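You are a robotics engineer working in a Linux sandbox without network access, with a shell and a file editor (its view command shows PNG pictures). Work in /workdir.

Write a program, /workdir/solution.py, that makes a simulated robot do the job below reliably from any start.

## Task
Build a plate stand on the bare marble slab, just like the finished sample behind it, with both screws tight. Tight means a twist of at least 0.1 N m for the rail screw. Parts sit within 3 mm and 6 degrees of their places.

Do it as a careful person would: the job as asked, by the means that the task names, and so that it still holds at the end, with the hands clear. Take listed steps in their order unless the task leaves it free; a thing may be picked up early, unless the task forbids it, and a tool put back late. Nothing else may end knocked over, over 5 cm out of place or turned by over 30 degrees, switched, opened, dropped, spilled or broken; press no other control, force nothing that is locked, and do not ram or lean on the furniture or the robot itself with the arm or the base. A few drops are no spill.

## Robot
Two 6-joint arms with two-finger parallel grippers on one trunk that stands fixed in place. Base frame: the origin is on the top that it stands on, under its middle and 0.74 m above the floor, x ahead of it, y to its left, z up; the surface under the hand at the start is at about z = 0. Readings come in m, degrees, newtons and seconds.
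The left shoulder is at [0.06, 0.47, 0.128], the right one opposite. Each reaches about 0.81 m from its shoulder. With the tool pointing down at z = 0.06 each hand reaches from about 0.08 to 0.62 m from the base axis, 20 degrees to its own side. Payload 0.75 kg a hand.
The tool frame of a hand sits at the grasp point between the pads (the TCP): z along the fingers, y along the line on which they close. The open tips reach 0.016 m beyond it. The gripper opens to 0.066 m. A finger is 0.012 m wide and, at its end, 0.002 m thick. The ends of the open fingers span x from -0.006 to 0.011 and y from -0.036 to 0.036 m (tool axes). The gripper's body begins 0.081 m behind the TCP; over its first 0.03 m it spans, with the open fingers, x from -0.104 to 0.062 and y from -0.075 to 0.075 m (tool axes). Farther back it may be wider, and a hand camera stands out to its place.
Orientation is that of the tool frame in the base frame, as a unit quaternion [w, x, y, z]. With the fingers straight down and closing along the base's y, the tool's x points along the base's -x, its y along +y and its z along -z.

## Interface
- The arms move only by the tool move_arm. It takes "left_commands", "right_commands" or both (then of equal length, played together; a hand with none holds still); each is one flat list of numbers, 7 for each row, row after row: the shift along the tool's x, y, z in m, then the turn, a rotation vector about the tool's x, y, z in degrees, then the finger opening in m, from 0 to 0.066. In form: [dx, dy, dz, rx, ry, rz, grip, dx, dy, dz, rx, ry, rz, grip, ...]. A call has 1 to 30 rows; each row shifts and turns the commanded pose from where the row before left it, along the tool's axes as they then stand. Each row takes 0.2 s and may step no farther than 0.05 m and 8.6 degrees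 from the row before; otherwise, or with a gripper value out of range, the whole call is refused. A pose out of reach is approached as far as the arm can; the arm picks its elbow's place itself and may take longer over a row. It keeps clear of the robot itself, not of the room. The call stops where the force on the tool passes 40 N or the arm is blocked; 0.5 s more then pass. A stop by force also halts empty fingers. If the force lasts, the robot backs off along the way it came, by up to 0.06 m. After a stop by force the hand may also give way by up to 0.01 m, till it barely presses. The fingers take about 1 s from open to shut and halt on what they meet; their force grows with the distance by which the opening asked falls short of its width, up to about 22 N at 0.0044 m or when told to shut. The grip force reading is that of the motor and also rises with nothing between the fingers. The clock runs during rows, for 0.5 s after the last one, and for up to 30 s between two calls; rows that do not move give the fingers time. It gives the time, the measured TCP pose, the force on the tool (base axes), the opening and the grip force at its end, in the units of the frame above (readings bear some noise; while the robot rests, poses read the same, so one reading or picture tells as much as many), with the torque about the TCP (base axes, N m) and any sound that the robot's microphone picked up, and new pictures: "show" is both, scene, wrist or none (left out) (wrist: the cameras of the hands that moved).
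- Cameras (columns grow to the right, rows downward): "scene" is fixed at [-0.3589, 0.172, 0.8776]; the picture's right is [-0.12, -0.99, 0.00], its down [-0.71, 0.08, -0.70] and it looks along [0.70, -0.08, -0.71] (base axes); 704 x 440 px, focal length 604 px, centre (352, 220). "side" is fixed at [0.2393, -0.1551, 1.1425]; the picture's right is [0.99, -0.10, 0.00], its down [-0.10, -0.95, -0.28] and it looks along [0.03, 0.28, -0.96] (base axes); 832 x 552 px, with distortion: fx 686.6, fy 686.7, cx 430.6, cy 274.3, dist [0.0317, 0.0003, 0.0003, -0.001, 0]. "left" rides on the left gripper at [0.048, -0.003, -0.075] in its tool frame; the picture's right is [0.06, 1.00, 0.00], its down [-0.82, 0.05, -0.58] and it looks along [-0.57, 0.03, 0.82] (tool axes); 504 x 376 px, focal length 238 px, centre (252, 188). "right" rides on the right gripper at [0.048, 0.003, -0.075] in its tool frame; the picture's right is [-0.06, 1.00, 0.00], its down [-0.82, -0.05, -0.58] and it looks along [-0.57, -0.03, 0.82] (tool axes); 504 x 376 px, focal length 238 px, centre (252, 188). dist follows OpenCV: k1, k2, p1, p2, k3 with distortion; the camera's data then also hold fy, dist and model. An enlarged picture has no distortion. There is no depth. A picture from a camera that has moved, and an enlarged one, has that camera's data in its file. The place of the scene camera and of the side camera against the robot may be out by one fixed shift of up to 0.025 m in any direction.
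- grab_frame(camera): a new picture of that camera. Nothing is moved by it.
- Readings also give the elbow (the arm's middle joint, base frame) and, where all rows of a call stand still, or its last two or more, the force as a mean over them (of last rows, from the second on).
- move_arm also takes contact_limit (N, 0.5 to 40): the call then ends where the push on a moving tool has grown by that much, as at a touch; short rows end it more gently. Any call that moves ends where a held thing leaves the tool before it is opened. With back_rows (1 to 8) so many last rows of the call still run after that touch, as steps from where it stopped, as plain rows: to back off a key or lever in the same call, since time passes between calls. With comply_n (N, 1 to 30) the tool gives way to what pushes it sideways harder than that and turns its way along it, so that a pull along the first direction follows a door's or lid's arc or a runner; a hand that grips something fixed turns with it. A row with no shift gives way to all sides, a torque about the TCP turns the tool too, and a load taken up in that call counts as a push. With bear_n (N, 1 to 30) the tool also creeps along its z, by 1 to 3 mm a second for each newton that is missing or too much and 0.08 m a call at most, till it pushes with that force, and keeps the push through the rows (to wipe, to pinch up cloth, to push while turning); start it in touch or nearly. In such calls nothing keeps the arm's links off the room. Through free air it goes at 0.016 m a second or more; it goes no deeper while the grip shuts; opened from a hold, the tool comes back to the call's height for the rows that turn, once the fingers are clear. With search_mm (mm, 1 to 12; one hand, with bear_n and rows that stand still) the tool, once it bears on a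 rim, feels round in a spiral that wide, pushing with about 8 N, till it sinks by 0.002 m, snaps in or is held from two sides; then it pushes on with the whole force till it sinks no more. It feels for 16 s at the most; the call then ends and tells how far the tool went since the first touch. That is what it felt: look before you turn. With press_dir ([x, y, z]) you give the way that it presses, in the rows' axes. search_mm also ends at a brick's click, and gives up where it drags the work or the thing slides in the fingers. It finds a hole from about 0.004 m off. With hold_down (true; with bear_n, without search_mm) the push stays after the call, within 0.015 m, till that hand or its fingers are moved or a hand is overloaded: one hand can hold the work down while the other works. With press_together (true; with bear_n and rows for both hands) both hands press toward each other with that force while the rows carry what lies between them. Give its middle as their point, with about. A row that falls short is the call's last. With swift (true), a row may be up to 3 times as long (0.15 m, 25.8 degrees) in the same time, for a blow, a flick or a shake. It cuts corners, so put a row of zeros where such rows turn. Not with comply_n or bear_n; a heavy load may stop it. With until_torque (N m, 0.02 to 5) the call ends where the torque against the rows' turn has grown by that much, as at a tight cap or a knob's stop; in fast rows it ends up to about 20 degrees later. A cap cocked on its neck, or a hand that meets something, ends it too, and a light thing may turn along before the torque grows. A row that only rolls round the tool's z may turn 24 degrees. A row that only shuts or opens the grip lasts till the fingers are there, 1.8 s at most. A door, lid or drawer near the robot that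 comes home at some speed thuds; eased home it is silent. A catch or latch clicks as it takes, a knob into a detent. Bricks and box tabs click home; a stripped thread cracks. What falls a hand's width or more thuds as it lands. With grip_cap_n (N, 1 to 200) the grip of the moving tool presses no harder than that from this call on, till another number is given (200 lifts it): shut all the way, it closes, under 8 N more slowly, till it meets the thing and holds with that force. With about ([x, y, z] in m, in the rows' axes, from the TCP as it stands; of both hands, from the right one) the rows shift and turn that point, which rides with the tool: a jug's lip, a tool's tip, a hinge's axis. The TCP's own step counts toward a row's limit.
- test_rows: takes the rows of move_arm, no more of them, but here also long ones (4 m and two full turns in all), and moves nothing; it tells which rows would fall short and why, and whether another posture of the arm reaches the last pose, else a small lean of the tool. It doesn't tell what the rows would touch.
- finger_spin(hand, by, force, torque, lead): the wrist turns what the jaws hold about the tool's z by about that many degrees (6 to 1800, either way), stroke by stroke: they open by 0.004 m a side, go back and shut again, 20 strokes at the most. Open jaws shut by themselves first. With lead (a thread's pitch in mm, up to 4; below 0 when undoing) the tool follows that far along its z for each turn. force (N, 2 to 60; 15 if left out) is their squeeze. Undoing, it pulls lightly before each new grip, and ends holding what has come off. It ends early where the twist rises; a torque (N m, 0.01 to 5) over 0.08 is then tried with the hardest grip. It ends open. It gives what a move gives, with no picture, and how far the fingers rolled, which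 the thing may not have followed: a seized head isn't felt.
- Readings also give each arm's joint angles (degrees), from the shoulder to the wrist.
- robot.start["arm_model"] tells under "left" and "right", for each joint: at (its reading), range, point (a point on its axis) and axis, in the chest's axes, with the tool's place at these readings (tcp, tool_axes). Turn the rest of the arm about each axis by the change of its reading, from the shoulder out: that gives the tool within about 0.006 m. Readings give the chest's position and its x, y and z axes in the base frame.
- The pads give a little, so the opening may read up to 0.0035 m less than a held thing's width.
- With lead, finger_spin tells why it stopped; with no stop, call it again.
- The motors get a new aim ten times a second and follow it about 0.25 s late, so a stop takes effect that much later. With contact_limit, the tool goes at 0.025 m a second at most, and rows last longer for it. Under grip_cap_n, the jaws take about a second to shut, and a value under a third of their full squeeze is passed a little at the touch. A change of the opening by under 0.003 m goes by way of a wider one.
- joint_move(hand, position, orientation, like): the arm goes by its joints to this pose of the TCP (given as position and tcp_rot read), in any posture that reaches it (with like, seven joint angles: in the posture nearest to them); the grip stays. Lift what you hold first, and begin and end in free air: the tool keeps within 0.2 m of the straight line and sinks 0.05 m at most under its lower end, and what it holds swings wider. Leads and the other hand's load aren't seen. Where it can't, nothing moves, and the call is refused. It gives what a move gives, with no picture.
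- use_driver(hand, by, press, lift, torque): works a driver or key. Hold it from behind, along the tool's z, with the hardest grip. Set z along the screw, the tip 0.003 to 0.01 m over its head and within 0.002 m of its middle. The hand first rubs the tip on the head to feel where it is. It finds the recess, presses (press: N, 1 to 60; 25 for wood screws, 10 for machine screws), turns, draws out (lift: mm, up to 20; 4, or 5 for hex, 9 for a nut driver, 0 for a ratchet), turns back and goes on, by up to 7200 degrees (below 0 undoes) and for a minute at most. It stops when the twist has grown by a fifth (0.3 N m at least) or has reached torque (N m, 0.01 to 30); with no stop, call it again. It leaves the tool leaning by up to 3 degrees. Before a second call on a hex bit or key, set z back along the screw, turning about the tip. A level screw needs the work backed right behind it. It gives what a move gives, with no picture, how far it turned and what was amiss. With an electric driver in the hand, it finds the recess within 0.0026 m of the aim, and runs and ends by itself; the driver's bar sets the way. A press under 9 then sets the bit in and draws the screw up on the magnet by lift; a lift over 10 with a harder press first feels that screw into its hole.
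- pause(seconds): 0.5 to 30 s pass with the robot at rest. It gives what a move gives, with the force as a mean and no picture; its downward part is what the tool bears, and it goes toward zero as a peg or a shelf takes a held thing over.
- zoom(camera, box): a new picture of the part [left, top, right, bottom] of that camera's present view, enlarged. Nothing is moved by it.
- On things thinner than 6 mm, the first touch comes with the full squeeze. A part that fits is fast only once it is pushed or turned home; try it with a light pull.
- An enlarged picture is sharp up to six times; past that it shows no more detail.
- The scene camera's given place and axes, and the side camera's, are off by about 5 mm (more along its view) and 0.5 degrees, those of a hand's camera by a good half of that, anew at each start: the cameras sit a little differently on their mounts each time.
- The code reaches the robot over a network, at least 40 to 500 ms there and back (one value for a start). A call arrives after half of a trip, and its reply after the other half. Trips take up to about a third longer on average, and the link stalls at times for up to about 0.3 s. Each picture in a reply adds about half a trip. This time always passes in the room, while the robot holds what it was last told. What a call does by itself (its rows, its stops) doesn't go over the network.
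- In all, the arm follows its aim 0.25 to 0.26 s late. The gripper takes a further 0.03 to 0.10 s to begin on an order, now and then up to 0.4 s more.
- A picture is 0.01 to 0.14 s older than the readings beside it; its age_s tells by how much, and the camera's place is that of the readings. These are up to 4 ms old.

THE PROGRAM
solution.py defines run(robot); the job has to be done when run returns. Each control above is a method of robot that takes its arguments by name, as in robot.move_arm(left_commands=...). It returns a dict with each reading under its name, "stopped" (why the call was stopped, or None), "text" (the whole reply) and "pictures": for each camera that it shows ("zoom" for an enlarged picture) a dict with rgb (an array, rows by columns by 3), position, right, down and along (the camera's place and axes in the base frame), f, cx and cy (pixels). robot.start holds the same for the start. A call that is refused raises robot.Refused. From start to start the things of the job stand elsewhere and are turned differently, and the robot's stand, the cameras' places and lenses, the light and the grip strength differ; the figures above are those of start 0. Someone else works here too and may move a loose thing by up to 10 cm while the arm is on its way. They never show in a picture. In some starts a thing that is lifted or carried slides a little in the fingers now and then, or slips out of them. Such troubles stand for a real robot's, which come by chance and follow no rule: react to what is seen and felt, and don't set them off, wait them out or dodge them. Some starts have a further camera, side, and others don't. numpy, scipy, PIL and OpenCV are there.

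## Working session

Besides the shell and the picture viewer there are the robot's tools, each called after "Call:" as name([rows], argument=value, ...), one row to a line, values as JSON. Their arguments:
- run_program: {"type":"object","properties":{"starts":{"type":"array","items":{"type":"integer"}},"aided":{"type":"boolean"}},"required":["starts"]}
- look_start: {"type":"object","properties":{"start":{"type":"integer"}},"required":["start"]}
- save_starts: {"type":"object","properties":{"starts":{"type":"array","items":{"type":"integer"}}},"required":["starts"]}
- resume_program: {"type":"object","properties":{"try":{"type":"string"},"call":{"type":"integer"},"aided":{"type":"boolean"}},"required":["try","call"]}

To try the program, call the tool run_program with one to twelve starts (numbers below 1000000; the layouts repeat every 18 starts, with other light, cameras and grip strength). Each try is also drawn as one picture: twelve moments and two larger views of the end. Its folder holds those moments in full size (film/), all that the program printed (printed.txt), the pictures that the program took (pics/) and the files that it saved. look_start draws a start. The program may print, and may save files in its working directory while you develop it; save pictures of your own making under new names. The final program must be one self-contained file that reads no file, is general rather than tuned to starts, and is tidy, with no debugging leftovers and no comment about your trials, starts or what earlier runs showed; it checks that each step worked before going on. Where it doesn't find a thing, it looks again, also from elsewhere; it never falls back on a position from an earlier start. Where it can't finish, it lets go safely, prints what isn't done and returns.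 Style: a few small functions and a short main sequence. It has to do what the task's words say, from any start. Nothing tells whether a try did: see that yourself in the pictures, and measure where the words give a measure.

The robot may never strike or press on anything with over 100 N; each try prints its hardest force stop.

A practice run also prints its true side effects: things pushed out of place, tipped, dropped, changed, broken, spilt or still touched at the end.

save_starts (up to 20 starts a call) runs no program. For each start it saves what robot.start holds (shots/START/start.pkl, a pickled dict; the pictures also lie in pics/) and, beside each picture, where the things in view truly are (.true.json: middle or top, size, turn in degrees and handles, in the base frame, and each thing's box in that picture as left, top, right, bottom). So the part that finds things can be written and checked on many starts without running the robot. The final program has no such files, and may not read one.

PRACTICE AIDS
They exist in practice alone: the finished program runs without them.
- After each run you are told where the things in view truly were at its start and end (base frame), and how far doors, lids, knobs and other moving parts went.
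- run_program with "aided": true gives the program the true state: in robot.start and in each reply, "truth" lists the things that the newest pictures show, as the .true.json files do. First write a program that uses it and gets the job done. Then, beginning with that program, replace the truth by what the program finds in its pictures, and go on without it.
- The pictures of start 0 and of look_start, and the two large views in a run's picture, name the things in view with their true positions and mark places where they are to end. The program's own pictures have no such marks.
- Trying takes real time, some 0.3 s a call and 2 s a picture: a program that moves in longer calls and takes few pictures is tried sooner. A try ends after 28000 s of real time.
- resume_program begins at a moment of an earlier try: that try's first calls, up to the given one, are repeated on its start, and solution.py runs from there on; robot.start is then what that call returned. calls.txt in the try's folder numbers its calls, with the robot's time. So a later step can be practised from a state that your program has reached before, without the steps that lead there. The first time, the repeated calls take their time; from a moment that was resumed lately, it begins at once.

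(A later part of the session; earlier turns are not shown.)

```bash
cd /workdir; ls; wc -l src/*.py; cat tmp/build.sh; cat src/a_base.py
```

```text
__pycache__
old
pics
runs
shots
solution.py
src
start0
tmp
  283 src/a_base.py
  237 src/b_vision.py
  192 src/c_things.py
  106 src/d_motion.py
  119 src/e_survey.py
  166 src/f_parts.py
  179 src/g_driver.py
   47 src/h_job.py
 1329 total
#!/bin/bash
cd /workdir; cat src/[a-y]_*.py "$@" > solution.py; python3 -m py_compile solution.py
"""Builds the plate stand with the left arm, guided by that hand's camera."""
from copy import copy
from types import SimpleNamespace

import cv2
import numpy as np
from numpy.linalg import inv, norm
from scipy.ndimage import map_coordinates
from scipy.optimize import least_squares
from scipy.spatial import cKDTree
from scipy.spatial.transform import Rotation

# Sizes in m. Poses are 4 x 4 matrices; the frame of a part lies in the middle of its underside.
OPEN, PAD, TIP = 0.066, 0.004, 0.016
SLAB = np.array([0.15, 0.31, 0.018])
RAIL = np.array([0.022, 0.23, 0.02])
RAIL_X, RAIL_Y, RAIL_END = (-0.042, 0.042), 0.03, 0.104
PEG_HOLES = np.arange(-2, 3) * 0.038
RING_Y = -0.1213


class Trouble(Exception):
    """A step did not work."""


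# ---------------------------------------------------------------- geometry

def pose(position=(0, 0, 0), rotation=np.eye(3)):
    matrix = np.eye(4)
    matrix[:3, :3], matrix[:3, 3] = rotation, position
    return matrix


def shift(x=0.0, y=0.0, z=0.0):
    return pose((x, y, z))


def turn(axis, angle):
    """A rotation by an angle in radians about axis 0, 1 or 2."""
    i, j = (axis + 1) % 3, (axis + 2) % 3
    matrix = np.eye(4)
    matrix[i, i] = matrix[j, j] = np.cos(angle)
    matrix[j, i], matrix[i, j] = np.sin(angle), -np.sin(angle)
    return matrix


def from_vector(vector):
    return pose(vector[:3], Rotation.from_rotvec(vector[3:]).as_matrix())


def to_vector(matrix):
    return np.r_[matrix[:3, 3], Rotation.from_matrix(matrix[:3, :3]).as_rotvec()]


def apply(matrix, points):
    return np.asarray(points) @ matrix[:3, :3].T + matrix[:3, 3]


def heading(matrix):
    return np.arctan2(matrix[1, 0], matrix[0, 0])


def on_table(x, y, yaw):
    return shift(x, y) @ turn(2, yaw)


def tool_pose(position, yaw, pitch=0.0, roll=0.0):
    """Fingers down, facing yaw, their tips swung that way by pitch (degrees)."""
    yaw, pitch, roll = np.radians([yaw, pitch, roll])
    return pose(position) @ turn(2, yaw) @ turn(1, -pitch) @ turn(0, roll) @ turn(1, np.pi)


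# ---------------------------------------------------------------- arm

SHOULDER = np.array([0.06, 0.47, 0.1279])
UPPER_ARM, FOREARM, HAND = np.array([0.05955, 0, 0.3]), 0.3, 0.1998
JOINT_LOW = np.radians([-170, -98, 22, -170, 12, -168])
JOINT_HIGH = np.radians([170, 66, 172, 170, 121, 168])


def link_frames(q):
    base = pose(SHOULDER) @ turn(2, -q[0])
    upper = base @ turn(1, q[1])
    elbow = upper @ pose(UPPER_ARM) @ turn(1, q[2] - np.pi / 2)
    forearm = elbow @ shift(FOREARM) @ turn(0, -q[3])
    wrist = forearm @ turn(1, q[4])
    tool = wrist @ turn(0, -q[5]) @ shift(HAND) @ turn(1, np.pi / 2)
    return base, upper, elbow, forearm, wrist, tool


def forward(q):
    return link_frames(q)[-1]


def joint_axes(q):
    frames = link_frames(q)
    axes = [sign * f[:3, k] for f, k, sign in zip(frames, (2, 1, 1, 0, 1, 2), (-1, 1, 1, -1, 1, -1))]
    return np.array(axes), np.array([f[:3, 3] for f in frames])


def inverse(tool):
    """The joint angles for a tool pose, or None where it is out of reach."""
    x, y, z = tool[:3, 3] - HAND * tool[:3, 2] - SHOULDER
    span, upper = norm([x, y, z]), norm(UPPER_ARM)
    if not 0.05 < span < upper + FOREARM:
        return None
    crank = np.arctan2(UPPER_ARM[0], UPPER_ARM[2])
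    q0 = -np.arctan2(y, x)
    q1 = np.arctan2(np.hypot(x, y), z) - np.arccos((upper**2 + span**2 - FOREARM**2) / (2 * upper * span)) - crank
    q2 = crank + np.pi - np.arccos((upper**2 + FOREARM**2 - span**2) / (2 * upper * FOREARM))
    w = turn(1, np.pi / 2 - q1 - q2) @ turn(2, q0) @ tool @ turn(1, -np.pi / 2)
    q = np.array([q0, q1, q2, -np.arctan2(w[1, 0], -w[2, 0]), np.arccos(w[0, 0]), -np.arctan2(w[0, 1], w[0, 2])])
    return q if np.all((JOINT_LOW < q) & (q < JOINT_HIGH)) else None


def joint_lag(q, push=0.0):
    """How far each joint hangs behind its aim under gravity and a downward push, and how far more friction holds it."""
    axes, points = joint_axes(q)
    loads = ((7.84, (points[1] + points[2]) / 2, 1), (7.84, (points[2] + points[3]) / 2, 2),
             (8.82, 0.55 * points[3] + 0.45 * points[5], 5), (-push, points[5], 5))
    torque = sum((np.cross(at - points, [0, 0, -weight]) * axes).sum(1) * (np.arange(6) <= last)
                 for weight, at, last in loads)
    sag = -np.radians([0, 0.145, 0.14, 0.5, 0.5, 0]) * torque
    return sag, np.radians([0.2, 0.17 + 0.085 * abs(torque[1]), 0.5, 0.2, 0.3, 0.18])


def read_tool(reply, hand="left"):
    w, x, y, z = reply[hand + "_tcp_rot"]
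    return pose(reply[hand + "_position"], Rotation.from_quat([x, y, z, w]).as_matrix())


def read_joints(reply):
    """The joint angles, sharpened by the finer reading of the tool's pose."""
    q = np.radians(np.delete(reply["left_joint angles"], 2))
    axes, points = joint_axes(q)
    read, reckoned = read_tool(reply), forward(q)
    slopes = np.vstack([np.cross(axes, points[5] - points).T, axes.T, np.eye(6)])
    error = np.r_[read[:3, 3] - reckoned[:3, 3], to_vector(read @ inv(reckoned))[3:], np.zeros(6)]
    weight = 1 / np.repeat([1e-4, 7e-4, 5e-4, 5e-4], 3)
    return q + np.linalg.lstsq(slopes * weight[:, None], error * weight, rcond=None)[0]


def row(start, end, grip):
    step = to_vector(inv(start) @ end)
    return [*map(float, step[:3]), *map(float, np.degrees(step[3:])), float(grip)]


class Arm:
    """The left arm. Its poses are true ones: the readings, corrected by the calibrated joint offsets."""

    def __init__(self, robot):
        self.robot, self.stand, self.offsets, self.grip = robot, np.eye(4), np.zeros(6), OPEN
        self.trim = np.zeros((2, 6))
        self.take(robot.start)
        picture = robot.start["pictures"]["left"]
        axes = Rotation.from_matrix(np.array([picture[k] for k in ("right", "down", "along")]).T)
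        self.mount = inv(forward(self.q)) @ pose(picture["position"], axes.as_matrix())
        self.anchor()

    def take(self, reply):
        self.reply, self.q, self.opening = reply, read_joints(reply), reply["left_opening"]

    def tool_at(self, q):
        return self.stand @ forward(q + self.offsets)

    @property
    def pose(self):
        return self.tool_at(self.q)

    @property
    def roll(self):
        return np.degrees(self.q[5])

    def joints(self, tool):
        q = inverse(inv(self.stand) @ tool)
        if q is None:
            raise Trouble("a pose is out of reach")
        return q - self.offsets

    def rows(self, aims):
        chain = [forward(q) for q in [self.aim, *aims]]
        return [value for a, b in zip(chain, chain[1:]) for value in row(a, b, self.grip)]

    def send(self, rows, **options):
        """Gives why the rows ended early, or None."""
        self.take(self.robot.move_arm(left_commands=rows, **options))
        why = self.reply["stopped"] or ("out of reach" if "out of reach" in self.reply["text"] else None)
        if why:
            self.aim, self.anchored = self.q + joint_lag(self.q)[0], False
        return why

    def play(self, aims, **options):
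        """Sends the motors through a list of joint aims."""
        for first in range(0, len(aims), 30):
            rows, self.aim = self.rows(aims[first:first + 30]), aims[first:first + 30][-1]
            why = self.send(rows, **options)
            if why:
                raise Trouble("the arm was stopped: " + why)

    def anchor(self):
        """Tells the motors an absolute aim, here in free air, so that later rows start from a known pose."""
        self.aim, self.anchored = self.q + joint_lag(self.q)[0], True
        tool = forward(self.aim)
        x, y, z, w = map(float, Rotation.from_matrix(tool[:3, :3]).as_quat())
        self.take(self.robot.joint_move(hand="left", position=tool[:3, 3].tolist(), orientation=[w, x, y, z],
                                        like=self.reply["left_joint angles"]))

    def follow(self, tools, pace=1.0, free=True, push=0.0, **options):
        """Moves through tool poses, making up for sag and friction; what is left over in free air is learned."""
        aims, before = [self.aim], self.q
        for q in map(self.joints, tools):
            sag, friction = joint_lag(q, push)
            way = np.clip((q - before) / np.radians(0.1), -1, 1)
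            blend = np.array([1 - way, 1 + way]) / 2
            aims.append(q + sag + friction * way + (blend * self.trim).sum(0))
            before = q
        self.play(timed(aims, pace), **options)
        if free and self.anchored:
            self.trim += 0.25 * blend * np.clip(q - self.q, -0.01, 0.01)

    def move(self, tool, pace=1.0, free=True, push=0.0):
        self.follow(straight(self.pose, tool), pace, free, push)

    def sweep(self, start, end):
        """Poses on the way from one to another, with the joints turning evenly."""
        start, end = self.joints(start), self.joints(end)
        return [self.tool_at(q) for q in np.linspace(start, end, int(np.degrees(abs(end - start).max()) / 3) + 3)]

    def can_reach(self, tools):
        """Whether the robot's own body lets the hand go to the first pose and on through the others."""
        way = self.sweep(self.pose, tools[0])
        aims = [self.joints(tool) for tool in way[1::len(way) // 12 + 1] + list(tools)]
        return "every row is in reach" in self.robot.test_rows(left_commands=self.rows(aims))["text"]

    def miss(self, tool, point):
        return apply(self.pose, point) - apply(tool, point)

    def fingers(self, grip):
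        self.grip = grip
        self.play([self.aim] * 2)

    def look(self):
        self.play([self.aim], show="wrist")
        return View(self, self.reply["pictures"]["left"])

    def zoom(self, view, point):
        """A close-up of the part of a view round a point."""
        half = np.array([100, 75])
        middle = np.clip(view.pixels(apply(inv(view.camera), point)), half, view.bright.shape[::-1] - half)
        box = [int(side) for side in np.r_[middle - half, middle + half]]
        return View(self, self.robot.zoom(camera="left", box=box)["pictures"]["zoom"])


def straight(start, end):
    """Poses along the straight line from one pose to another."""
    step = to_vector(inv(start) @ end)
    count = int(max(norm(step[:3]) / 0.02, norm(step[3:]) / 0.1)) + 1
    return [start @ from_vector(step * k / count) for k in range(1, count + 1)]


def timed(aims, pace):
    """Resamples a joint path into rows that start and end gently."""
    tools = [forward(q) for q in aims]
    steps = np.array([to_vector(inv(a) @ b) for a, b in zip(tools, tools[1:])])
    cost = np.maximum(norm(steps[:, :3], axis=1) / 0.042, norm(steps[:, 3:], axis=1) / np.radians(7.2)) / pace
    along = np.r_[0, np.cumsum(cost + 1e-6)]
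    count = int(along[-1]) + 3
    speed = np.minimum(np.minimum(np.arange(1, count + 1), np.arange(count, 0, -1)), 3)
    while along[-1] * speed.max() > speed.sum():
        speed = np.insert(speed, len(speed) // 2, 3)
    marks = np.cumsum(speed) / speed.sum() * along[-1]
    return list(np.array([np.interp(marks, along, joint) for joint in np.array(aims).T]).T)


def park_right_arm(robot):
    """Takes the right hand to its own side, if it is not there."""
    if robot.start["right_position"][1] > -0.35:
        reply = robot.joint_move(hand="right", position=[0.33, -0.45, 0.26], orientation=[0, 0, 1, 0],
                                 like=[0, 0, 0, 90, 0, 90, 0])
        if reply["right_position"][1] > -0.35:
            raise Trouble("the right hand is in the way")
```

```bash
cd /workdir; cat src/b_vision.py src/c_things.py
```

```text
# ---------------------------------------------------------------- pictures

# How what lies outside an edge differs from the inside: in brightness, in red over blue, in strength of colour.
LIGHT, WARM, VIVID = np.eye(3)
DARK, COLD, OTHER = -LIGHT, -WARM, np.zeros(3)
AREA, CELL = (-0.08, -0.2, 0.7, 0.68), 0.002
FINGER_HULL = np.array([(x, y, z) for xs, ys, z in (((-0.002, 0.011), (-0.0005, 0.003), 0.016),
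                                                   ((0.022,), (0.001, 0.09), -0.042),
                                                   ((-0.025,), (0.001, 0.09), -0.07)) for x in xs for y in ys])


class View:
    """A picture of the hand's camera: its brightness, warmth and colour, and what the fingers leave clear."""

    def __init__(self, arm, picture):
        self.arm, self.q, self.f = arm, arm.q, picture["f"]
        self.centre = np.array([picture["cx"], picture["cy"]]) - 0.5
        light = cv2.GaussianBlur((np.float32(picture["rgb"]) / 255) ** 2.2, (0, 0), 0.7)
        self.bright, self.warm = light.mean(2), light[..., 0] - light[..., 2]
        self.vivid = self.warm / (self.bright + 0.01)
        self.clear = cv2.erode(np.ones(self.bright.shape, np.uint8), np.ones((5, 5)), borderValue=0)
        finger = FINGER_HULL + [0, arm.opening / 2, 0]
        self.clear = self.without(apply(arm.pose, finger * [1, side, 1]) for side in (-1, 1)).clear

    def without(self, bodies):
        """The same view, with all blanked out that these bodies of points may hide."""
        view, hidden = copy(self), np.zeros_like(self.clear)
        for points in (apply(inv(self.camera), body) for body in bodies):
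            if (points[:, 2] > 0).any():
                cv2.fillConvexPoly(hidden, cv2.convexHull(np.int32(self.pixels(points))), 1)
        view.clear = self.clear & (1 - cv2.dilate(hidden, np.ones((5, 5))))
        return view

    @property
    def camera(self):
        return self.arm.tool_at(self.q) @ self.arm.mount

    def pixels(self, points):
        return points[..., :2] / np.maximum(points[..., 2:], 0.002) * self.f + self.centre


def edge(points, along, outward, outside):
    """Edge samples: place, direction, outward direction, and how the outside differs from the inside."""
    return np.hstack([np.broadcast_to(part, (len(points), np.shape(part)[-1]))
                      for part in (points, along, outward, outside)])


def line(start, end, outward, outside, step=0.004):
    way = np.subtract(end, start)
    count = max(2, int(norm(way) / step))
    return edge(start + (np.arange(count)[:, None] + 0.5) / count * way, way / norm(way), outward, outside)


def circle(centre, radius, outside, count=16):
    angle = np.arange(count) * 2 * np.pi / count
    outward = np.c_[np.cos(angle), np.sin(angle), 0 * angle]
    return edge(centre + radius * outward, np.cross([0, 0, 1], outward), outward, outside)


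def facing(edges, eye, sign=1):
    """The samples on the side toward the eye, or with sign -1 away from it."""
    sight = eye - edges[:, :3]
    return edges[sign * (sight * edges[:, 6:9]).sum(1) > 0]


def rectangle(size, z, outside):
    a, b = size[0] / 2, size[1] / 2
    return np.vstack([line((-a, s * b, z), (a, s * b, z), (0, s, 0), outside) for s in (-1, 1)]
                     + [line((s * a, -b, z), (s * a, b, z), (s, 0, 0), outside) for s in (-1, 1)])


def cylinder(eye, radius, low, high, outside, bevel=0.0, step=0.003):
    """The outline of an upright cylinder, as the eye sees it."""
    angle = np.arctan2(eye[1], eye[0]) + np.array([-1, 1]) * np.arccos(min(radius / norm(eye[:2]), 1))
    sides = [line(radius * n + (0, 0, low + bevel), radius * n + (0, 0, high - bevel), n, outside, step)
             for n in np.c_[np.cos(angle), np.sin(angle), [0, 0]]]
    count = max(24, int(6 * radius / step))
    ends = [facing(circle((0, 0, z), radius - bevel / 4, outside, count), eye, sign * np.sign(eye[2] - z))
            for z, sign in ((low + 0.4 * bevel, 1), (high - 0.4 * bevel, -1))]
    return np.vstack(sides + ends)


def lathed(eye, profile, low, high, outside, step=0.002):
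    """The outline, between two heights, of an upright body with a profile (heights, radii), as the eye sees it."""
    z = np.repeat(np.arange(low + step / 2, high, step), 2)
    radius, above_it, below_it = (np.interp(z + offset, *profile) for offset in (0, step / 2, -step / 2))
    slope = (above_it - below_it) / step
    cosine = (radius + slope * (eye[2] - z)) / norm(eye[:2])
    angle = np.arctan2(eye[1], eye[0]) + np.arccos(np.clip(cosine, -1, 1)) * (-1) ** np.arange(len(z))
    points = np.c_[radius * np.cos(angle), radius * np.sin(angle), z]
    outward = np.c_[np.cos(angle), np.sin(angle), -slope]
    along = np.cross(outward, eye - points)
    return edge(points, along / norm(along, axis=1, keepdims=True), outward, outside)[abs(cosine) < 1]


def unhidden(edges, eye, profile):
    """The samples that a lathed body doesn't hide itself."""
    rays = edges[:, None, :3] + np.linspace(0.01, 0.8, 60)[:, None] * (eye - edges[:, None, :3])
    depth = np.interp(rays[..., 2], *profile, left=0, right=0) - norm(rays[..., :2], axis=2)
    return edges[depth.max(1) < 0.0002]


def moved(model, place):
    """An edge model that stands at a place in another frame."""
    def edges(eye):
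        samples = model(apply(inv(place), eye))
        return edge(apply(place, samples[:, :3]), samples[:, 3:6] @ place[:3, :3].T,
                    samples[:, 6:9] @ place[:3, :3].T, samples[:, 9:])
    return edges


def above(model, place, z):
    """What is left of an edge model that stands at a place, above the level z there."""
    def edges(eye):
        samples = model(eye)
        return samples[apply(place, samples[:, :3])[:, 2] > z + 0.001]
    return edges


def find_edges(view, placed, edges, reach):
    """Looks for each edge sample across its direction, within reach pixels."""
    at = view.pixels(apply(placed, edges[:, :3]))
    along, outward = (view.pixels(apply(placed, edges[:, :3] + 1e-4 * edges[:, k:k + 3])) - at for k in (3, 6))
    normal = along[:, ::-1] * [1, -1] / (norm(along, axis=1, keepdims=True) + 1e-9)
    normal *= np.sign((normal * outward).sum(1, keepdims=True))
    offsets = np.arange(-reach - 1, reach + 1.01, 0.5)
    probes = (at[:, None] + offsets[:, None] * normal[:, None]).transpose(2, 0, 1)[::-1]
    clear = map_coordinates(view.clear, probes, order=0) > 0
    levels = np.array([map_coordinates(channel, probes, order=1) for channel in (view.bright, view.warm, view.vivid)])
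    levels[:2] /= levels[0].mean(1, keepdims=True) + 0.01
    steps = (levels[..., 2:] - levels[..., :-2]) * (clear[:, 2:] & clear[:, :-2])
    slope = np.where(edges[:, 9:].any(1, keepdims=True), (edges.T[9:, :, None] * steps).sum(0), norm(steps[:2], axis=0))
    best = np.argmax(slope[:, 1:-1] * np.exp(-0.5 * (offsets[2:-2] / reach) ** 2), axis=1) + 1
    before, peak, after = (slope[np.arange(len(best)), best + k] for k in (-1, 0, 1))
    visible = clear[:, len(offsets) // 2]
    found = visible & (peak > 0.06) & (peak >= np.maximum(before, after)) & (before * after != 0)
    offset = offsets[best + 1] + 0.25 * (before - after) / np.minimum(before - 2 * peak + after, -1e-9)
    return visible, found, at + offset[:, None] * normal, normal


class Fit:
    """The pose of an edge model in a view, fitted from a guess that is good to spread (m and radians)."""

    def __init__(self, view, model, guess, spread, reaches=(8, 5, 3, 2, 2)):
        origin, prior = inv(view.camera) @ guess, np.diag(1 / np.square([*spread, 0.2]))
        self.view, self.placed, glare = view, origin, 0.0
        for reach in reaches:
            edges = model(inv(self.placed)[:3, 3])
            visible, found, seen, normal = find_edges(view, self.placed, edges, reach)
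            points, side, seen, normal = edges[found, :3], np.sign(edges[found, 9:].sum(1)), seen[found], normal[found]
            for scale in np.maximum(reach / np.array([2, 4, 6]), 0.4):
                local = apply(self.placed, points)
                error = ((view.pixels(local) - seen) * normal).sum(1) + glare * side
                pull = np.c_[normal, -(normal * local[:, :2]).sum(1) / local[:, 2]] * view.f / local[:, 2:]
                pull = pull @ self.placed[:3, :3]
                slopes = np.c_[pull, np.cross(points, pull), side]
                weight = 0.5 / (scale * (1 + (error / scale) ** 2)) ** 2
                stiffness = slopes.T @ (slopes * weight[:, None]) + prior
                push = slopes.T @ (weight * error) + prior @ [*to_vector(inv(origin) @ self.placed), glare]
                step = -np.linalg.solve(stiffness, push)
                self.placed, glare = self.placed @ from_vector(step[:6]), glare + step[6]
        self.doubt, self.glare = inv(stiffness)[:6, :6], glare
        self.count = int((abs(error) < 1).sum())
        self.share = self.count / max(visible.sum(), 1)

    @property
    def pose(self):
        return self.view.camera @ self.placed


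def plan(view, channel, z, area, cell, frame=np.eye(4)):
    """A picture redrawn as a map of the level z over area (x0, y0, x1, y1), and where that map is valid."""
    to_camera = inv(view.camera) @ frame @ np.array([[cell, 0, area[0]], [0, cell, area[1]], [0, 0, z], [0, 0, 1]])
    lens = np.array([[view.f, 0, view.centre[0]], [0, view.f, view.centre[1]], [0, 0, 1]])
    size = tuple(int(round((area[k + 2] - area[k]) / cell)) for k in (0, 1))
    drawn, valid = (cv2.warpPerspective(np.float32(layer), lens @ to_camera[:3], size,
                                        flags=cv2.INTER_LINEAR | cv2.WARP_INVERSE_MAP)
                    for layer in (channel, view.clear))
    return drawn, np.float32(valid > 0.99)


def correlate(image, kernel):
    return cv2.filter2D(image, -1, np.float32(kernel), borderType=cv2.BORDER_CONSTANT)


def kernel_grid(radius, cell, yaw):
    """The coordinates, in the frame of a part turned by yaw, of the cells round it."""
    y, x = np.mgrid[-int(radius / cell):int(radius / cell) + 1, -int(radius / cell):int(radius / cell) + 1] * cell
    return x * np.cos(yaw) + y * np.sin(yaw), y * np.cos(yaw) - x * np.sin(yaw)


def patch_mean(drawn, valid, patch):
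    """At each place of a map, its mean under a patch, and the share of the patch that is valid."""
    cover = correlate(valid, patch / patch.sum())
    return correlate(drawn * valid, patch / patch.sum()) / np.maximum(cover, 0.3), cover


def peaks(scores, yaws, area, cell, count, apart):
    """The best places in a stack of score maps, one map for each yaw: (score, pose)."""
    best, which, found = np.max(scores, 0), np.argmax(scores, 0), []
    for _ in range(count):
        j, i = np.unravel_index(np.argmax(best), best.shape)
        found.append((best[j, i], on_table(area[0] + i * cell, area[1] + j * cell, yaws[which[j, i]])))
        cv2.circle(best, (int(i), int(j)), int(apart / cell), -9, -1)
    return found


def spot_map(views, z, radius, outside):
    """How much each place on the level z looks like a disc that differs so from what is round it."""
    x, y = kernel_grid(radius + 0.006, CELL, 0)
    distance, sector = np.hypot(x, y), np.round(np.arctan2(y, x) / (np.pi / 4)) % 4
    around = abs(distance - radius - 0.003) < 0.0025
    patches = [distance < radius - 0.0005] + [around & (sector == k) for k in range(4)]
    total, weights = 0, 0.05
    for view in views:
        channel = outside[0] * np.log(view.bright + 0.01) + outside[2] * view.vivid
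        drawn, valid = plan(view, channel, z, AREA, CELL)
        means, seen = np.moveaxis([patch_mean(drawn, valid, patch) for patch in patches], 1, 0)
        weight = np.clip(2 * seen.min(0) - 0.8, 0, 1)
        contrast = 0.75 * means[1:].min(0) + 0.25 * means[1:].mean(0) - means[0]
        total, weights = total + weight * np.tanh(2 * contrast), weights + weight
    return np.float32(total / weights)


def spot(views, marks, yaws, count=6):
    """Likely poses of a thing that shows as discs: (x, y, z, radius, outside)."""
    marks = [(*mark[:4], tuple(mark[4])) for mark in marks]
    maps = {kind: spot_map(views, *kind) for kind in {mark[2:] for mark in marks}}
    scores = []
    for yaw in yaws:
        steps = apply(turn(2, yaw), [(*mark[:2], 0) for mark in marks])[:, :2] / CELL
        layers = [cv2.warpAffine(maps[mark[2:]], np.c_[np.eye(2), -step], maps[mark[2:]].shape[::-1])
                  for mark, step in zip(marks, steps)]
        scores.append(np.mean(layers, 0) - 0.5 * np.std(layers, 0))
    return peaks(scores, yaws, AREA, CELL, count, 0.012)


# ---------------------------------------------------------------- things

TABLE = SimpleNamespace(pose=np.eye(4), top=0.0)
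ALL_ROUND = np.radians(np.arange(-180, 180, 15))


def cloud(low, high, step=0.005):
    """Points on the faces of a box."""
    sides = [np.linspace(a, b, int((b - a) / step) + 2) for a, b in zip(low, high)]
    points = np.stack(np.meshgrid(*sides), -1).reshape(-1, 3)
    return points[((points == low) | (points == high)).any(1)]


def solid(size, step=0.005):
    return cloud(np.multiply(size, (-0.5, -0.5, 0)), np.multiply(size, (0.5, 0.5, 1)), step)


def post(radius, height):
    rim = circle((0, 0, 0), radius, OTHER, int(radius / 0.001) + 3)[:, :3]
    return np.vstack([rim + (0, 0, z) for z in np.linspace(0, height, int(height / 0.005) + 2)])


def grip_at(point, pitch, depth=0.0):
    """A pose of the tool in a part's frame, facing its -y, that has the point between the pads."""
    return tool_pose(point, -90, pitch) @ shift(-PAD, 0, -depth)


class Thing:
    """Something to be seen and kept clear of. Its seat is its pose on its base: a thing, the arm or the table."""
    base = seat = None
    sure, alias = 0.45, 0.0

    @property
    def pose(self):
        return self.base.pose @ self.seat

    @property
    def root(self):
        return self.base.root if isinstance(self.base, Thing) else self

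    def settle(self, base, place):
        self.base, self.seat = base, inv(base.pose) @ place


class Slab(Thing):
    name, top, points = "slab", SLAB[2], solid(SLAB, 0.01)

    def edges(self, eye):
        ring = [facing(circle((0, RING_Y, z), radius, (LIGHT / 2 + COLD) * way, 32), eye, way * side)
                for radius, way in ((0.029, 1), (0.026, -1)) for z, side in ((self.top, 1), (0.025, -1))]
        inserts = [circle((x, RAIL_Y + RAIL_END, self.top), 0.0052, LIGHT + COLD / 2) for x in RAIL_X]
        return np.vstack([rectangle(SLAB, self.top, DARK), *ring, *inserts])


class Block(Thing):
    """The block that the pegs and screws stand in at first."""
    name, top, points = "block", 0.0215, cloud((-0.042, -0.13, 0), (0.042, 0.095, 0.022))
    yaws, alias = np.radians(np.arange(0, 360, 2)), 0.036

    def __init__(self):
        self.slots = []

    def stock(self, part, x, y):
        part.base, part.seat = self, shift(x, y, 0.006)
        self.slots.append((part, part.seat))
        return part

    @property
    def marks(self):
        return [(*slot[:2, 3], part.length + slot[2, 3] - 0.001, part.radius, part.surround) if part.base is self
                else (*slot[:2, 3], self.top, part.shank, LIGHT) for part, slot in self.slots]

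    def edges(self, eye):
        return np.vstack([moved(above(part.edges, slot, self.top), slot)(eye) if part.base is self
                          else circle((*slot[:2, 3], self.top), part.shank + 0.0007, LIGHT)
                          for part, slot in self.slots])


class Part(Thing):
    """A part of the stand. Its foot meets the rim of its place at the height entry over its home on its support."""
    spins, turns, askew = ALL_ROUND, ALL_ROUND, 0
    foot, swings, slender, vantage, placed = (0, 0, 0), False, False, None, False
    play = np.array([0.003, 0.0003, 0.003, 0.005, 0.05, 0.005])

    def __init__(self, support, home):
        self.support, self.home = support, home

    @property
    def height(self):
        return apply(inv(self.support.pose @ self.home) @ self.pose, self.foot)[2]


class Beaker(Part):
    name, width, gap, entry, sure = "beaker", 0.0487, OPEN, 0.008, 0.2
    points, yaws = post(0.025, 0.085), [0]
    grips = [grip_at((0, 0, z), pitch) for z, pitch in ((0.05, 32), (0.05, 42), (0.06, 20))]
    marks = [(0, 0, z, 0.025, VIVID) for z in (0.085, 0.04, 0.001)]

    def edges(self, eye):
        wall = cylinder(eye, 0.0245, 0, 0.085, LIGHT / 2 + WARM, 0.0015)
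        return np.vstack([wall[wall[:, 2] < 0.083], facing(circle((0, 0, 0.085), 0.025, DARK, 40), eye),
                          facing(circle((0, 0, 0.085), 0.025, OTHER, 40), eye, -1),
                          circle((0, 0, 0.085), 0.0218, LIGHT, 40)])


class Rail(Part):
    name, width, gap, entry, top, alias = "rail", 0.0216, 0.033, 0.014, RAIL[2], 0.038
    points, foot, swings, vantage = solid(RAIL), (0, -RAIL_END, 0), True, tool_pose((0, 0.085, 0.125), -90, 5)
    spins, turns, yaws = (0, np.pi), (0,), np.radians(np.arange(0, 180, 2))
    grips = [grip_at((0, y, 0.021 + abs(pitch) / 15000), pitch)
             for y in (0, 0.02, -0.02, 0.04, -0.04) for pitch in (12, 0, 25, -12, 40)]
    holes = [(y, 0.00515) for y in PEG_HOLES] + [(y, 0.0033) for y in (-RAIL_END, RAIL_END)]
    marks = [(0, y, RAIL[2], radius, LIGHT) for y, radius in holes]

    def edges(self, eye):
        return np.vstack([rectangle(RAIL, self.top, COLD), *(circle((0, y, self.top), r, WARM) for y, r in self.holes)])


class Screw(Part):
    name, width, gap, entry = "screw", 0.0098, 0.022, 0.022
    length, radius, shank, surround, travel, tight = 0.032, 0.0055, 0.003, VIVID, 0.006, False
    points, turns, vantage = post(0.0055, 0.032), (0,), tool_pose((0, 0, 0.062), -90)
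    slender, play = True, np.array([0.0007, 0.0004, 0.0007, 0.03, 0.05, 0.005])
    grips = [grip_at((0, 0, 0.03), pitch, 0.012) for pitch in (0, 15, -15, 30)]

    def edges(self, eye):
        shank = cylinder(eye, 0.0031, 0, 0.028, VIVID + WARM, 0.0008, 0.001)
        shank = shank[shank[:, 2] < 0.028 - self.radius * (eye[2] - 0.028) / norm(eye[:2])]
        head = cylinder(eye, self.radius, 0.028, self.length, VIVID, 0.0008, 0.001)
        return shank if isinstance(self.base, Arm) else np.vstack([shank, head])


class Peg(Part):
    name, width, gap, entry = "peg", 0.0086, 0.024, 0.015
    radius, shank, surround = 0.005, 0.005, DARK
    slender, play = True, np.array([0.0007, 0.0003, 0.0007, 0.005, 0.05, 0.005])

    def __init__(self, support, home, length):
        super().__init__(support, home)
        self.length, self.points = length, post(self.radius, length)
        self.grips = [grip_at((0, 0, length - 0.015), pitch) for pitch in (25, 12, 0, 35, -15)]

    def edges(self, eye):
        return cylinder(eye, self.radius, 0, self.length, OTHER, 0.002)


class Driver(Part):
    """The screwdriver. Its frame lies on the table under the place where it is gripped; axis is that of its tip."""
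    name, width, gap, sure, hold, depth = "screwdriver", 0.0325, 0.064, 0.4, 0.16, 0.007
    profile = np.array([(0, 1), (4, 2.5), (99, 2.5), (99.6, 7.1), (101.6, 9.9), (106.6, 13.1), (112.6, 13.5), (123, 12.2),
                        (135, 14.1), (150, 16.2), (195.7, 16.4), (200.7, 14.6), (204, 9.8), (205.5, 0)]).T / 1000
    axis = shift(0, -hold, 0.005) @ turn(0, 0.061 - np.pi / 2)
    centre = shift(y=-0.05)
    points = apply(axis, np.vstack([post(0.003, 0.1), post(0.0155, 0.105) + (0, 0, 0.1)]))
    spins, askew, yaws = np.radians(np.arange(-30, 31, 5)), 1000, np.radians(np.arange(0, 360, 4))
    grips = [grip_at((0, 0, 0.015), pitch, 0.007) for pitch in (44, 35)]
    marks = [(0, 0.031, 0.017, 0.016, DARK - VIVID / 2), (0, -0.051, 0.015, 0.013, DARK - VIVID / 2),
             (0, -0.016, 0.017, 0.016, LIGHT + VIVID)]

    @property
    def tip(self):
        return apply(self.seat, self.axis[:3, 3])

    @property
    def middle(self):
        return apply(self.seat @ self.axis, (0, 0, self.hold))

    @property
    def slid(self):
        """How far it has slid out of the fingers, while it points along them."""
        return self.tip[2] - self.hold - self.depth

    def point_at(self, tip):
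        """Notes that it has turned in the fingers, so that its tip is here."""
        old, new = (way / norm(way) for way in (self.tip - self.middle, tip - self.middle))
        turned = from_vector([*tip, *np.cross(old, new) / np.sinc(np.arccos(min(old @ new, 1)) / np.pi)])
        self.seat = turned @ pose(-self.tip) @ self.seat

    def outline(self, eye):
        yellow = DARK + COLD
        bands = [lathed(eye, self.profile, *band) for band in (
            (0, 0.013, LIGHT, 0.001), (0.016, 0.098, VIVID), (0.1, 0.127, yellow, 0.001), (0.13, 0.187, VIVID),
            (0.19, 0.2055, yellow, 0.001))]
        for z, way, outside in ((0.0145, -1, DARK), (0.128, 1, yellow), (0.1887, -1, yellow)):
            ring = facing(circle((0, 0, z), np.interp(z, *self.profile), outside, 32), eye)
            bands.append(edge(ring[:, :3], ring[:, 3:6], (0, 0, way), outside))
        return unhidden(np.vstack(bands), eye, self.profile)

    def edges(self, eye):
        return moved(self.outline, self.axis)(eye)
```

```bash
cd /workdir; cat src/d_motion.py src/e_survey.py
```

```text
# ---------------------------------------------------------------- moving among the things

FINGER_SECTIONS = np.array([(-0.081, -0.03, 0.025, 0.043), (-0.04, -0.015, 0.02, 0.026), (-0.02, -0.008, 0.014, 0.016),
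                            (0, -0.006, 0.011, 0.007), (TIP, -0.006, 0.011, 0.003)])
HAND_BODY = np.vstack([cloud((x0, -y, z0), (x1, y, z1), 0.012) for x0, x1, y, z0, z1 in (
    (-0.035, 0.025, 0.076, -0.11, -0.075), (0.02, 0.066, 0.016, -0.098, -0.066), (-0.105, 0, 0.028, -0.15, -0.081),
    (-0.035, 0.035, 0.04, -0.2, -0.11))])
ROBOT_BODY = np.vstack([post(0.05, 0.06), post(0.022, 0.17), post(0.1, 0.02) + SHOULDER * (1, 1, 0),
                        post(0.06, 0.1) + SHOULDER * (1, 1, 0)])
BEHIND_SLAB = np.vstack([cloud((x, -0.1, 0), (0.4, y, z), 0.01)
                         for x, y, z in ((0.235, 0.22, 0.02), (0.255, 0.38, 0.06), (0.265, 0.22, 0.13))])
HIGH, LOW, NEAR_BY = 0.135, 0.065, 0.05


def hand_points(opening):
    levels = np.linspace(-0.081, TIP, 17)
    sections = zip(*(np.interp(levels, FINGER_SECTIONS[:, 0], column) for column in FINGER_SECTIONS.T))
    finger = np.array([(x, opening / 2 + y, z) for z, x0, x1, thick in sections
                       for x in np.linspace(x0, x1, 5) for y in np.linspace(0, thick, 3)])
    return np.vstack([finger, finger * (1, -1, 1), HAND_BODY])


def clearance(room, body, tools):
    """The least distance between a body that rides on the tool and the room, up to 2 cm."""
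    points = np.vstack([apply(tool, body) for tool in tools])
    gap = room.query(points[points[:, 2] < 0.15], distance_upper_bound=0.02)[0].min(initial=0.02)
    return gap if points[:, 2].min() > 0 else 0.0


def reachable(tool):
    q = inverse(tool)
    return q is not None and q[2] > np.radians(34)


def within_reach(tool):
    """A pose, drawn toward the shoulder or away from it as far as is needed to reach it."""
    way = (SHOULDER - tool[:3, 3]) * [1, 1, 0]
    for part in sorted(np.arange(-0.6, 0.6, 0.01), key=abs):
        if reachable(pose(part * way) @ tool):
            return pose(part * way) @ tool
    raise Trouble("a pose is out of reach")


def raised(tool, body, level):
    lack = level - apply(tool, body)[:, 2].min()
    return within_reach(shift(z=lack) @ tool) if lack > 0 else tool


def backed_off(tool, level):
    """A pose, drawn back along the fingers till their tips are at a level, and no less than NEAR_BY."""
    return tool @ shift(z=min(-NEAR_BY, TIP + (level - tool[2, 3]) / tool[2, 2]))


class Bench:
    """The things on the table, and the arm among them."""

    def __init__(self, arm):
        self.arm, self.slab, self.block = arm, Slab(), Block()
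        self.beaker = Beaker(self.slab, shift(0, RING_Y, SLAB[2]))
        self.rails = [Rail(self.slab, shift(x, RAIL_Y, SLAB[2])) for x in RAIL_X[::-1]]
        self.driver, self.screws, self.pegs = Driver(None, None), [], []
        for rail, length, x in zip(self.rails, (0.105, 0.065), (0.024, -0.024)):
            self.screws.append(self.block.stock(Screw(rail, shift(0, RAIL_END, -0.002)), x, -0.112))
            self.pegs += [self.block.stock(Peg(rail, shift(0, y, 0.005), length), x, 0.036 * (2 - k))
                          for k, y in enumerate(PEG_HOLES)]
        self.parts = [self.beaker, *self.rails, *self.screws, *self.pegs]

    @property
    def held(self):
        return next((part for part in (*self.parts, self.driver) if part.base is self.arm), None)

    def room(self, without=None):
        things = [thing for thing in (self.slab, self.block, self.driver, *self.parts)
                  if thing is not without and thing.root.base is TABLE]
        behind = [apply(self.slab.pose, BEHIND_SLAB)] if self.slab.base else []
        return cKDTree(np.vstack([ROBOT_BODY, *behind, *(apply(thing.pose, thing.points) for thing in things)]))

    def travel(self, tool, lowest=0.0):
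        """Goes up, across and down to a pose, no higher than is needed to pass over everything."""
        arm, part, room = self.arm, self.held, self.room()
        body = (np.vstack([hand_points(part.width), apply(part.seat, part.points)]) if part
                else hand_points(max(arm.grip, arm.opening)))
        ways = []
        for level in np.arange(lowest, 0.19, 0.012):
            ends = [raised(end, body, level) for end in (arm.pose, tool)]
            path = [raised(step, body, level) for step in arm.sweep(*ends)]
            ways.append((min(clearance(room, body, path), 0.011), -level, path))
            if ways[-1][0] > 0.01:
                break
        path = max(ways, key=lambda way: way[:2])[2]
        for leg in (straight(arm.pose, path[0]), path, straight(path[-1], tool)):
            if norm(to_vector(inv(arm.pose) @ leg[-1]) / np.repeat([0.003, 0.02], 3)) > 1:
                arm.follow(leg)

    def strain(self, room, body, tool, others):
        """How awkward a pose is to work at, with the other poses that go with it; infinite if it can't be done."""
        if not all(map(reachable, [tool, *others])):
            return np.inf
        q = np.array([inverse(each) for each in [tool, *others]])
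        gap = clearance(room, body, [tool, *others])
        if gap < 0.0025 or abs(q - q[0]).max() > 1.2:
            return np.inf
        margin = np.minimum(q - JOINT_LOW, JOINT_HIGH - q).min()
        return (q[0, 3] / 0.8) ** 2 + (q[0, 5] / 2) ** 2 + 0.1 / (margin + 0.02) + (0.012 / gap) ** 2


# ---------------------------------------------------------------- calibrating on the slab, and finding the parts

LOOSE = np.repeat([0.03, 0.1], 3)
FLAT = np.array([0.006, 0.006, 0.001, 0.005, 0.005, 0.05])
NEAR = np.array([0.002, 0.002, 0.001, 0.005, 0.005, 0.015])
SLAB_VIEWS = ((-90, 0, 0), (-75, 25, 0), (-60, 5, 22), (-50, 10, -25), (0, 0, 0), (20, 0, -20),
              (-125, 15, 10), (-165, 0, 15))
OVERVIEWS = [[tool_pose((x, y, 0.27), yaw) for y in ys] for x, yaw, ys in (
    (0.31, -90, (0.1, 0.25, 0.4, 0.55)), (0.22, -60, (0.15, 0.25, 0.35)), (0.42, -100, (0.2, 0.35, 0.5, 0.65)))]
BEHIND_VIEWS = [[tool_pose((x, y, z), yaw, 10) for y in (0.18, 0.06)] for x, z, yaw in ((0.15, 0.17, -90), (0.08, 0.2, -50))]


def spot_slab(view):
    """Places where a view shows a pale, unwarm oblong of the slab's size."""
    area, cell, yaws = (-0.1, -0.45, 0.75, 0.45), 0.005, np.radians(np.arange(-40, 41, 4))
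    drawn, valid = plan(view, 0.3 * np.log(view.bright + 0.01) - abs(view.vivid), SLAB[2], area, cell)
    scores = []
    for yaw in yaws:
        x, y = kernel_grid(0.2, cell, yaw)
        beyond = np.maximum(abs(x) - SLAB[0] / 2, abs(y) - SLAB[1] / 2)
        inside, cover = patch_mean(drawn, valid, beyond < 0)
        outside, _ = patch_mean(drawn, valid, (beyond > 0) & (beyond < 0.025))
        scores.append((inside - outside) * np.clip(cover / 0.7, 0, 1))
    return [place for _, place in peaks(scores, yaws, area, cell, 2, 0.12)]


def find_slab(bench):
    for place, yaw in (((0.3, 0.17, 0.26), -90), ((0.24, 0.14, 0.26), -60), ((0.36, 0.2, 0.26), -110)):
        bench.travel(tool_pose(place, yaw), HIGH)
        view = bench.arm.look()
        fits = [Fit(view, bench.slab.edges, guess, LOOSE, (16, 16, 10, 6, 4, 2, 2)) for guess in spot_slab(view)]
        fits = [fit for fit in fits if fit.share > 0.6 and fit.count > 100]
        if fits:
            return min(fits, key=lambda fit: fit.pose[0, 3])
    raise Trouble("the slab was not found")


def calibrate(arm, fits, nominal):
    """Finds the joint offsets, camera mount and lean of the stand that bring all sightings of the slab to agree."""
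    spread = np.r_[[0.01] * 2, [0.06] * 3, [0.003] * 3, [0.005] * 3, 0.004, 0.01, 0.01, 1, 1, 1]
    floor = np.diag(np.repeat([1.5e-4, 5e-4], 3) ** 2)
    weights = [np.linalg.cholesky(inv(fit.doubt + floor)).T for fit in fits]

    def errors(x):
        arm.offsets, arm.mount = np.r_[0, x[:5]], nominal @ from_vector(x[5:11])
        arm.stand = pose(SHOULDER) @ from_vector([0, 0, *x[11:14], 0]) @ pose(-SHOULDER)
        back = inv(on_table(*x[14:]))
        return np.concatenate([w @ to_vector(back @ fit.pose) for w, fit in zip(weights, fits)] + [x / spread])

    start = np.r_[np.zeros(14), fits[-1].pose[:2, 3], heading(fits[-1].pose)]
    result = least_squares(errors, start, x_scale=np.minimum(spread, 0.03), max_nfev=6)
    result = least_squares(errors, result.x, x_scale=np.minimum(spread, 0.03), loss="cauchy", f_scale=2, max_nfev=6)
    misfit = np.sqrt(np.mean(errors(result.x) ** 2))
    return on_table(*result.x[14:]), misfit


def study_slab(bench):
    """Looks at the bare slab from many sides and calibrates the arm on it."""
    arm, nominal = bench.arm, bench.arm.mount
    for _ in range(3):
        fits = [find_slab(bench)]
        slab, misfit = calibrate(arm, fits, nominal)
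        for yaw, pitch, roll in SLAB_VIEWS:
            ahead = 0.08 * abs(np.sin(np.radians(yaw)))
            bench.travel(within_reach(slab @ tool_pose((0, 0.02, 0.02), yaw, pitch, roll) @ shift(ahead, 0, -0.19)), HIGH)
            fit = Fit(arm.look(), bench.slab.edges, slab, LOOSE, (16, 10, 6, 4, 2, 2))
            if fit.share > 0.6:
                fits.append(fit)
                slab, misfit = calibrate(arm, fits, nominal)
        if len(fits) >= len(SLAB_VIEWS) - 1 and misfit < 1.5:
            return bench.slab.settle(TABLE, slab)
    raise Trouble("the views of the slab do not agree")


def levelled(place):
    return on_table(*place[:2, 3], heading(place))


def refit(bench, view, thing, spread=NEAR, shifts=(0,)):
    """Corrects the place of a thing, with all that it stands on, from a view; tells whether it was seen there."""
    root = thing.root
    view = view.without(apply(part.pose, part.points) for part in (*bench.parts, bench.driver)
                        if part is not thing and part.root.base and (part.root is not thing or thing is bench.slab))
    guess = levelled(root.seat) @ inv(root.seat) @ thing.pose
    fit = max((Fit(view, thing.edges, guess @ shift(0, y), spread) for y in shifts), key=lambda f: f.count * f.share)
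    seen = fit.share > (0.35 if thing is bench.block else 0.45) and fit.count > 25
    if seen:
        root.seat = fit.pose @ inv(thing.pose) @ root.seat
    return seen


def is_free(bench, place, thing):
    """Whether a place is neither the sample's nor that of another thing of the same kind."""
    x, y, _ = apply(inv(bench.slab.pose), place[:3, 3])
    twins = [part for part in bench.parts if part.name == thing.name and part.root.base is TABLE]
    return not (x > 0.24 and y < 0.22) and all(abs(apply(inv(twin.pose), place[:3, 3])[:2] / (0.02, 0.2)).max() > 1
                                               for twin in twins)


def survey(bench, things):
    """Finds things on the table, looking from one row of places and then from others."""
    behind = [[bench.slab.pose @ tool for tool in tools] for tools in BEHIND_VIEWS]
    for tools in behind + OVERVIEWS if bench.driver in things else OVERVIEWS + behind:
        views = []
        for tool in tools:
            bench.arm.grip = OPEN
            bench.travel(within_reach(tool), HIGH)
            views.append(bench.arm.look())
        for thing in (thing for thing in things if not thing.base):
            for score, guess in spot(views, thing.marks, thing.yaws, 8):
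                fit = max((Fit(view, thing.edges, guess, FLAT, (4, 3, 2, 2)) for view in views), key=lambda f: f.count)
                if score > thing.sure and fit.share > 0.4 and is_free(bench, guess, thing):
                    thing.settle(TABLE, levelled(fit.pose))
                    break
        if all(thing.base for thing in things):
            return
    raise Trouble("not found: " + ", ".join(thing.name for thing in things if not thing.base))
```

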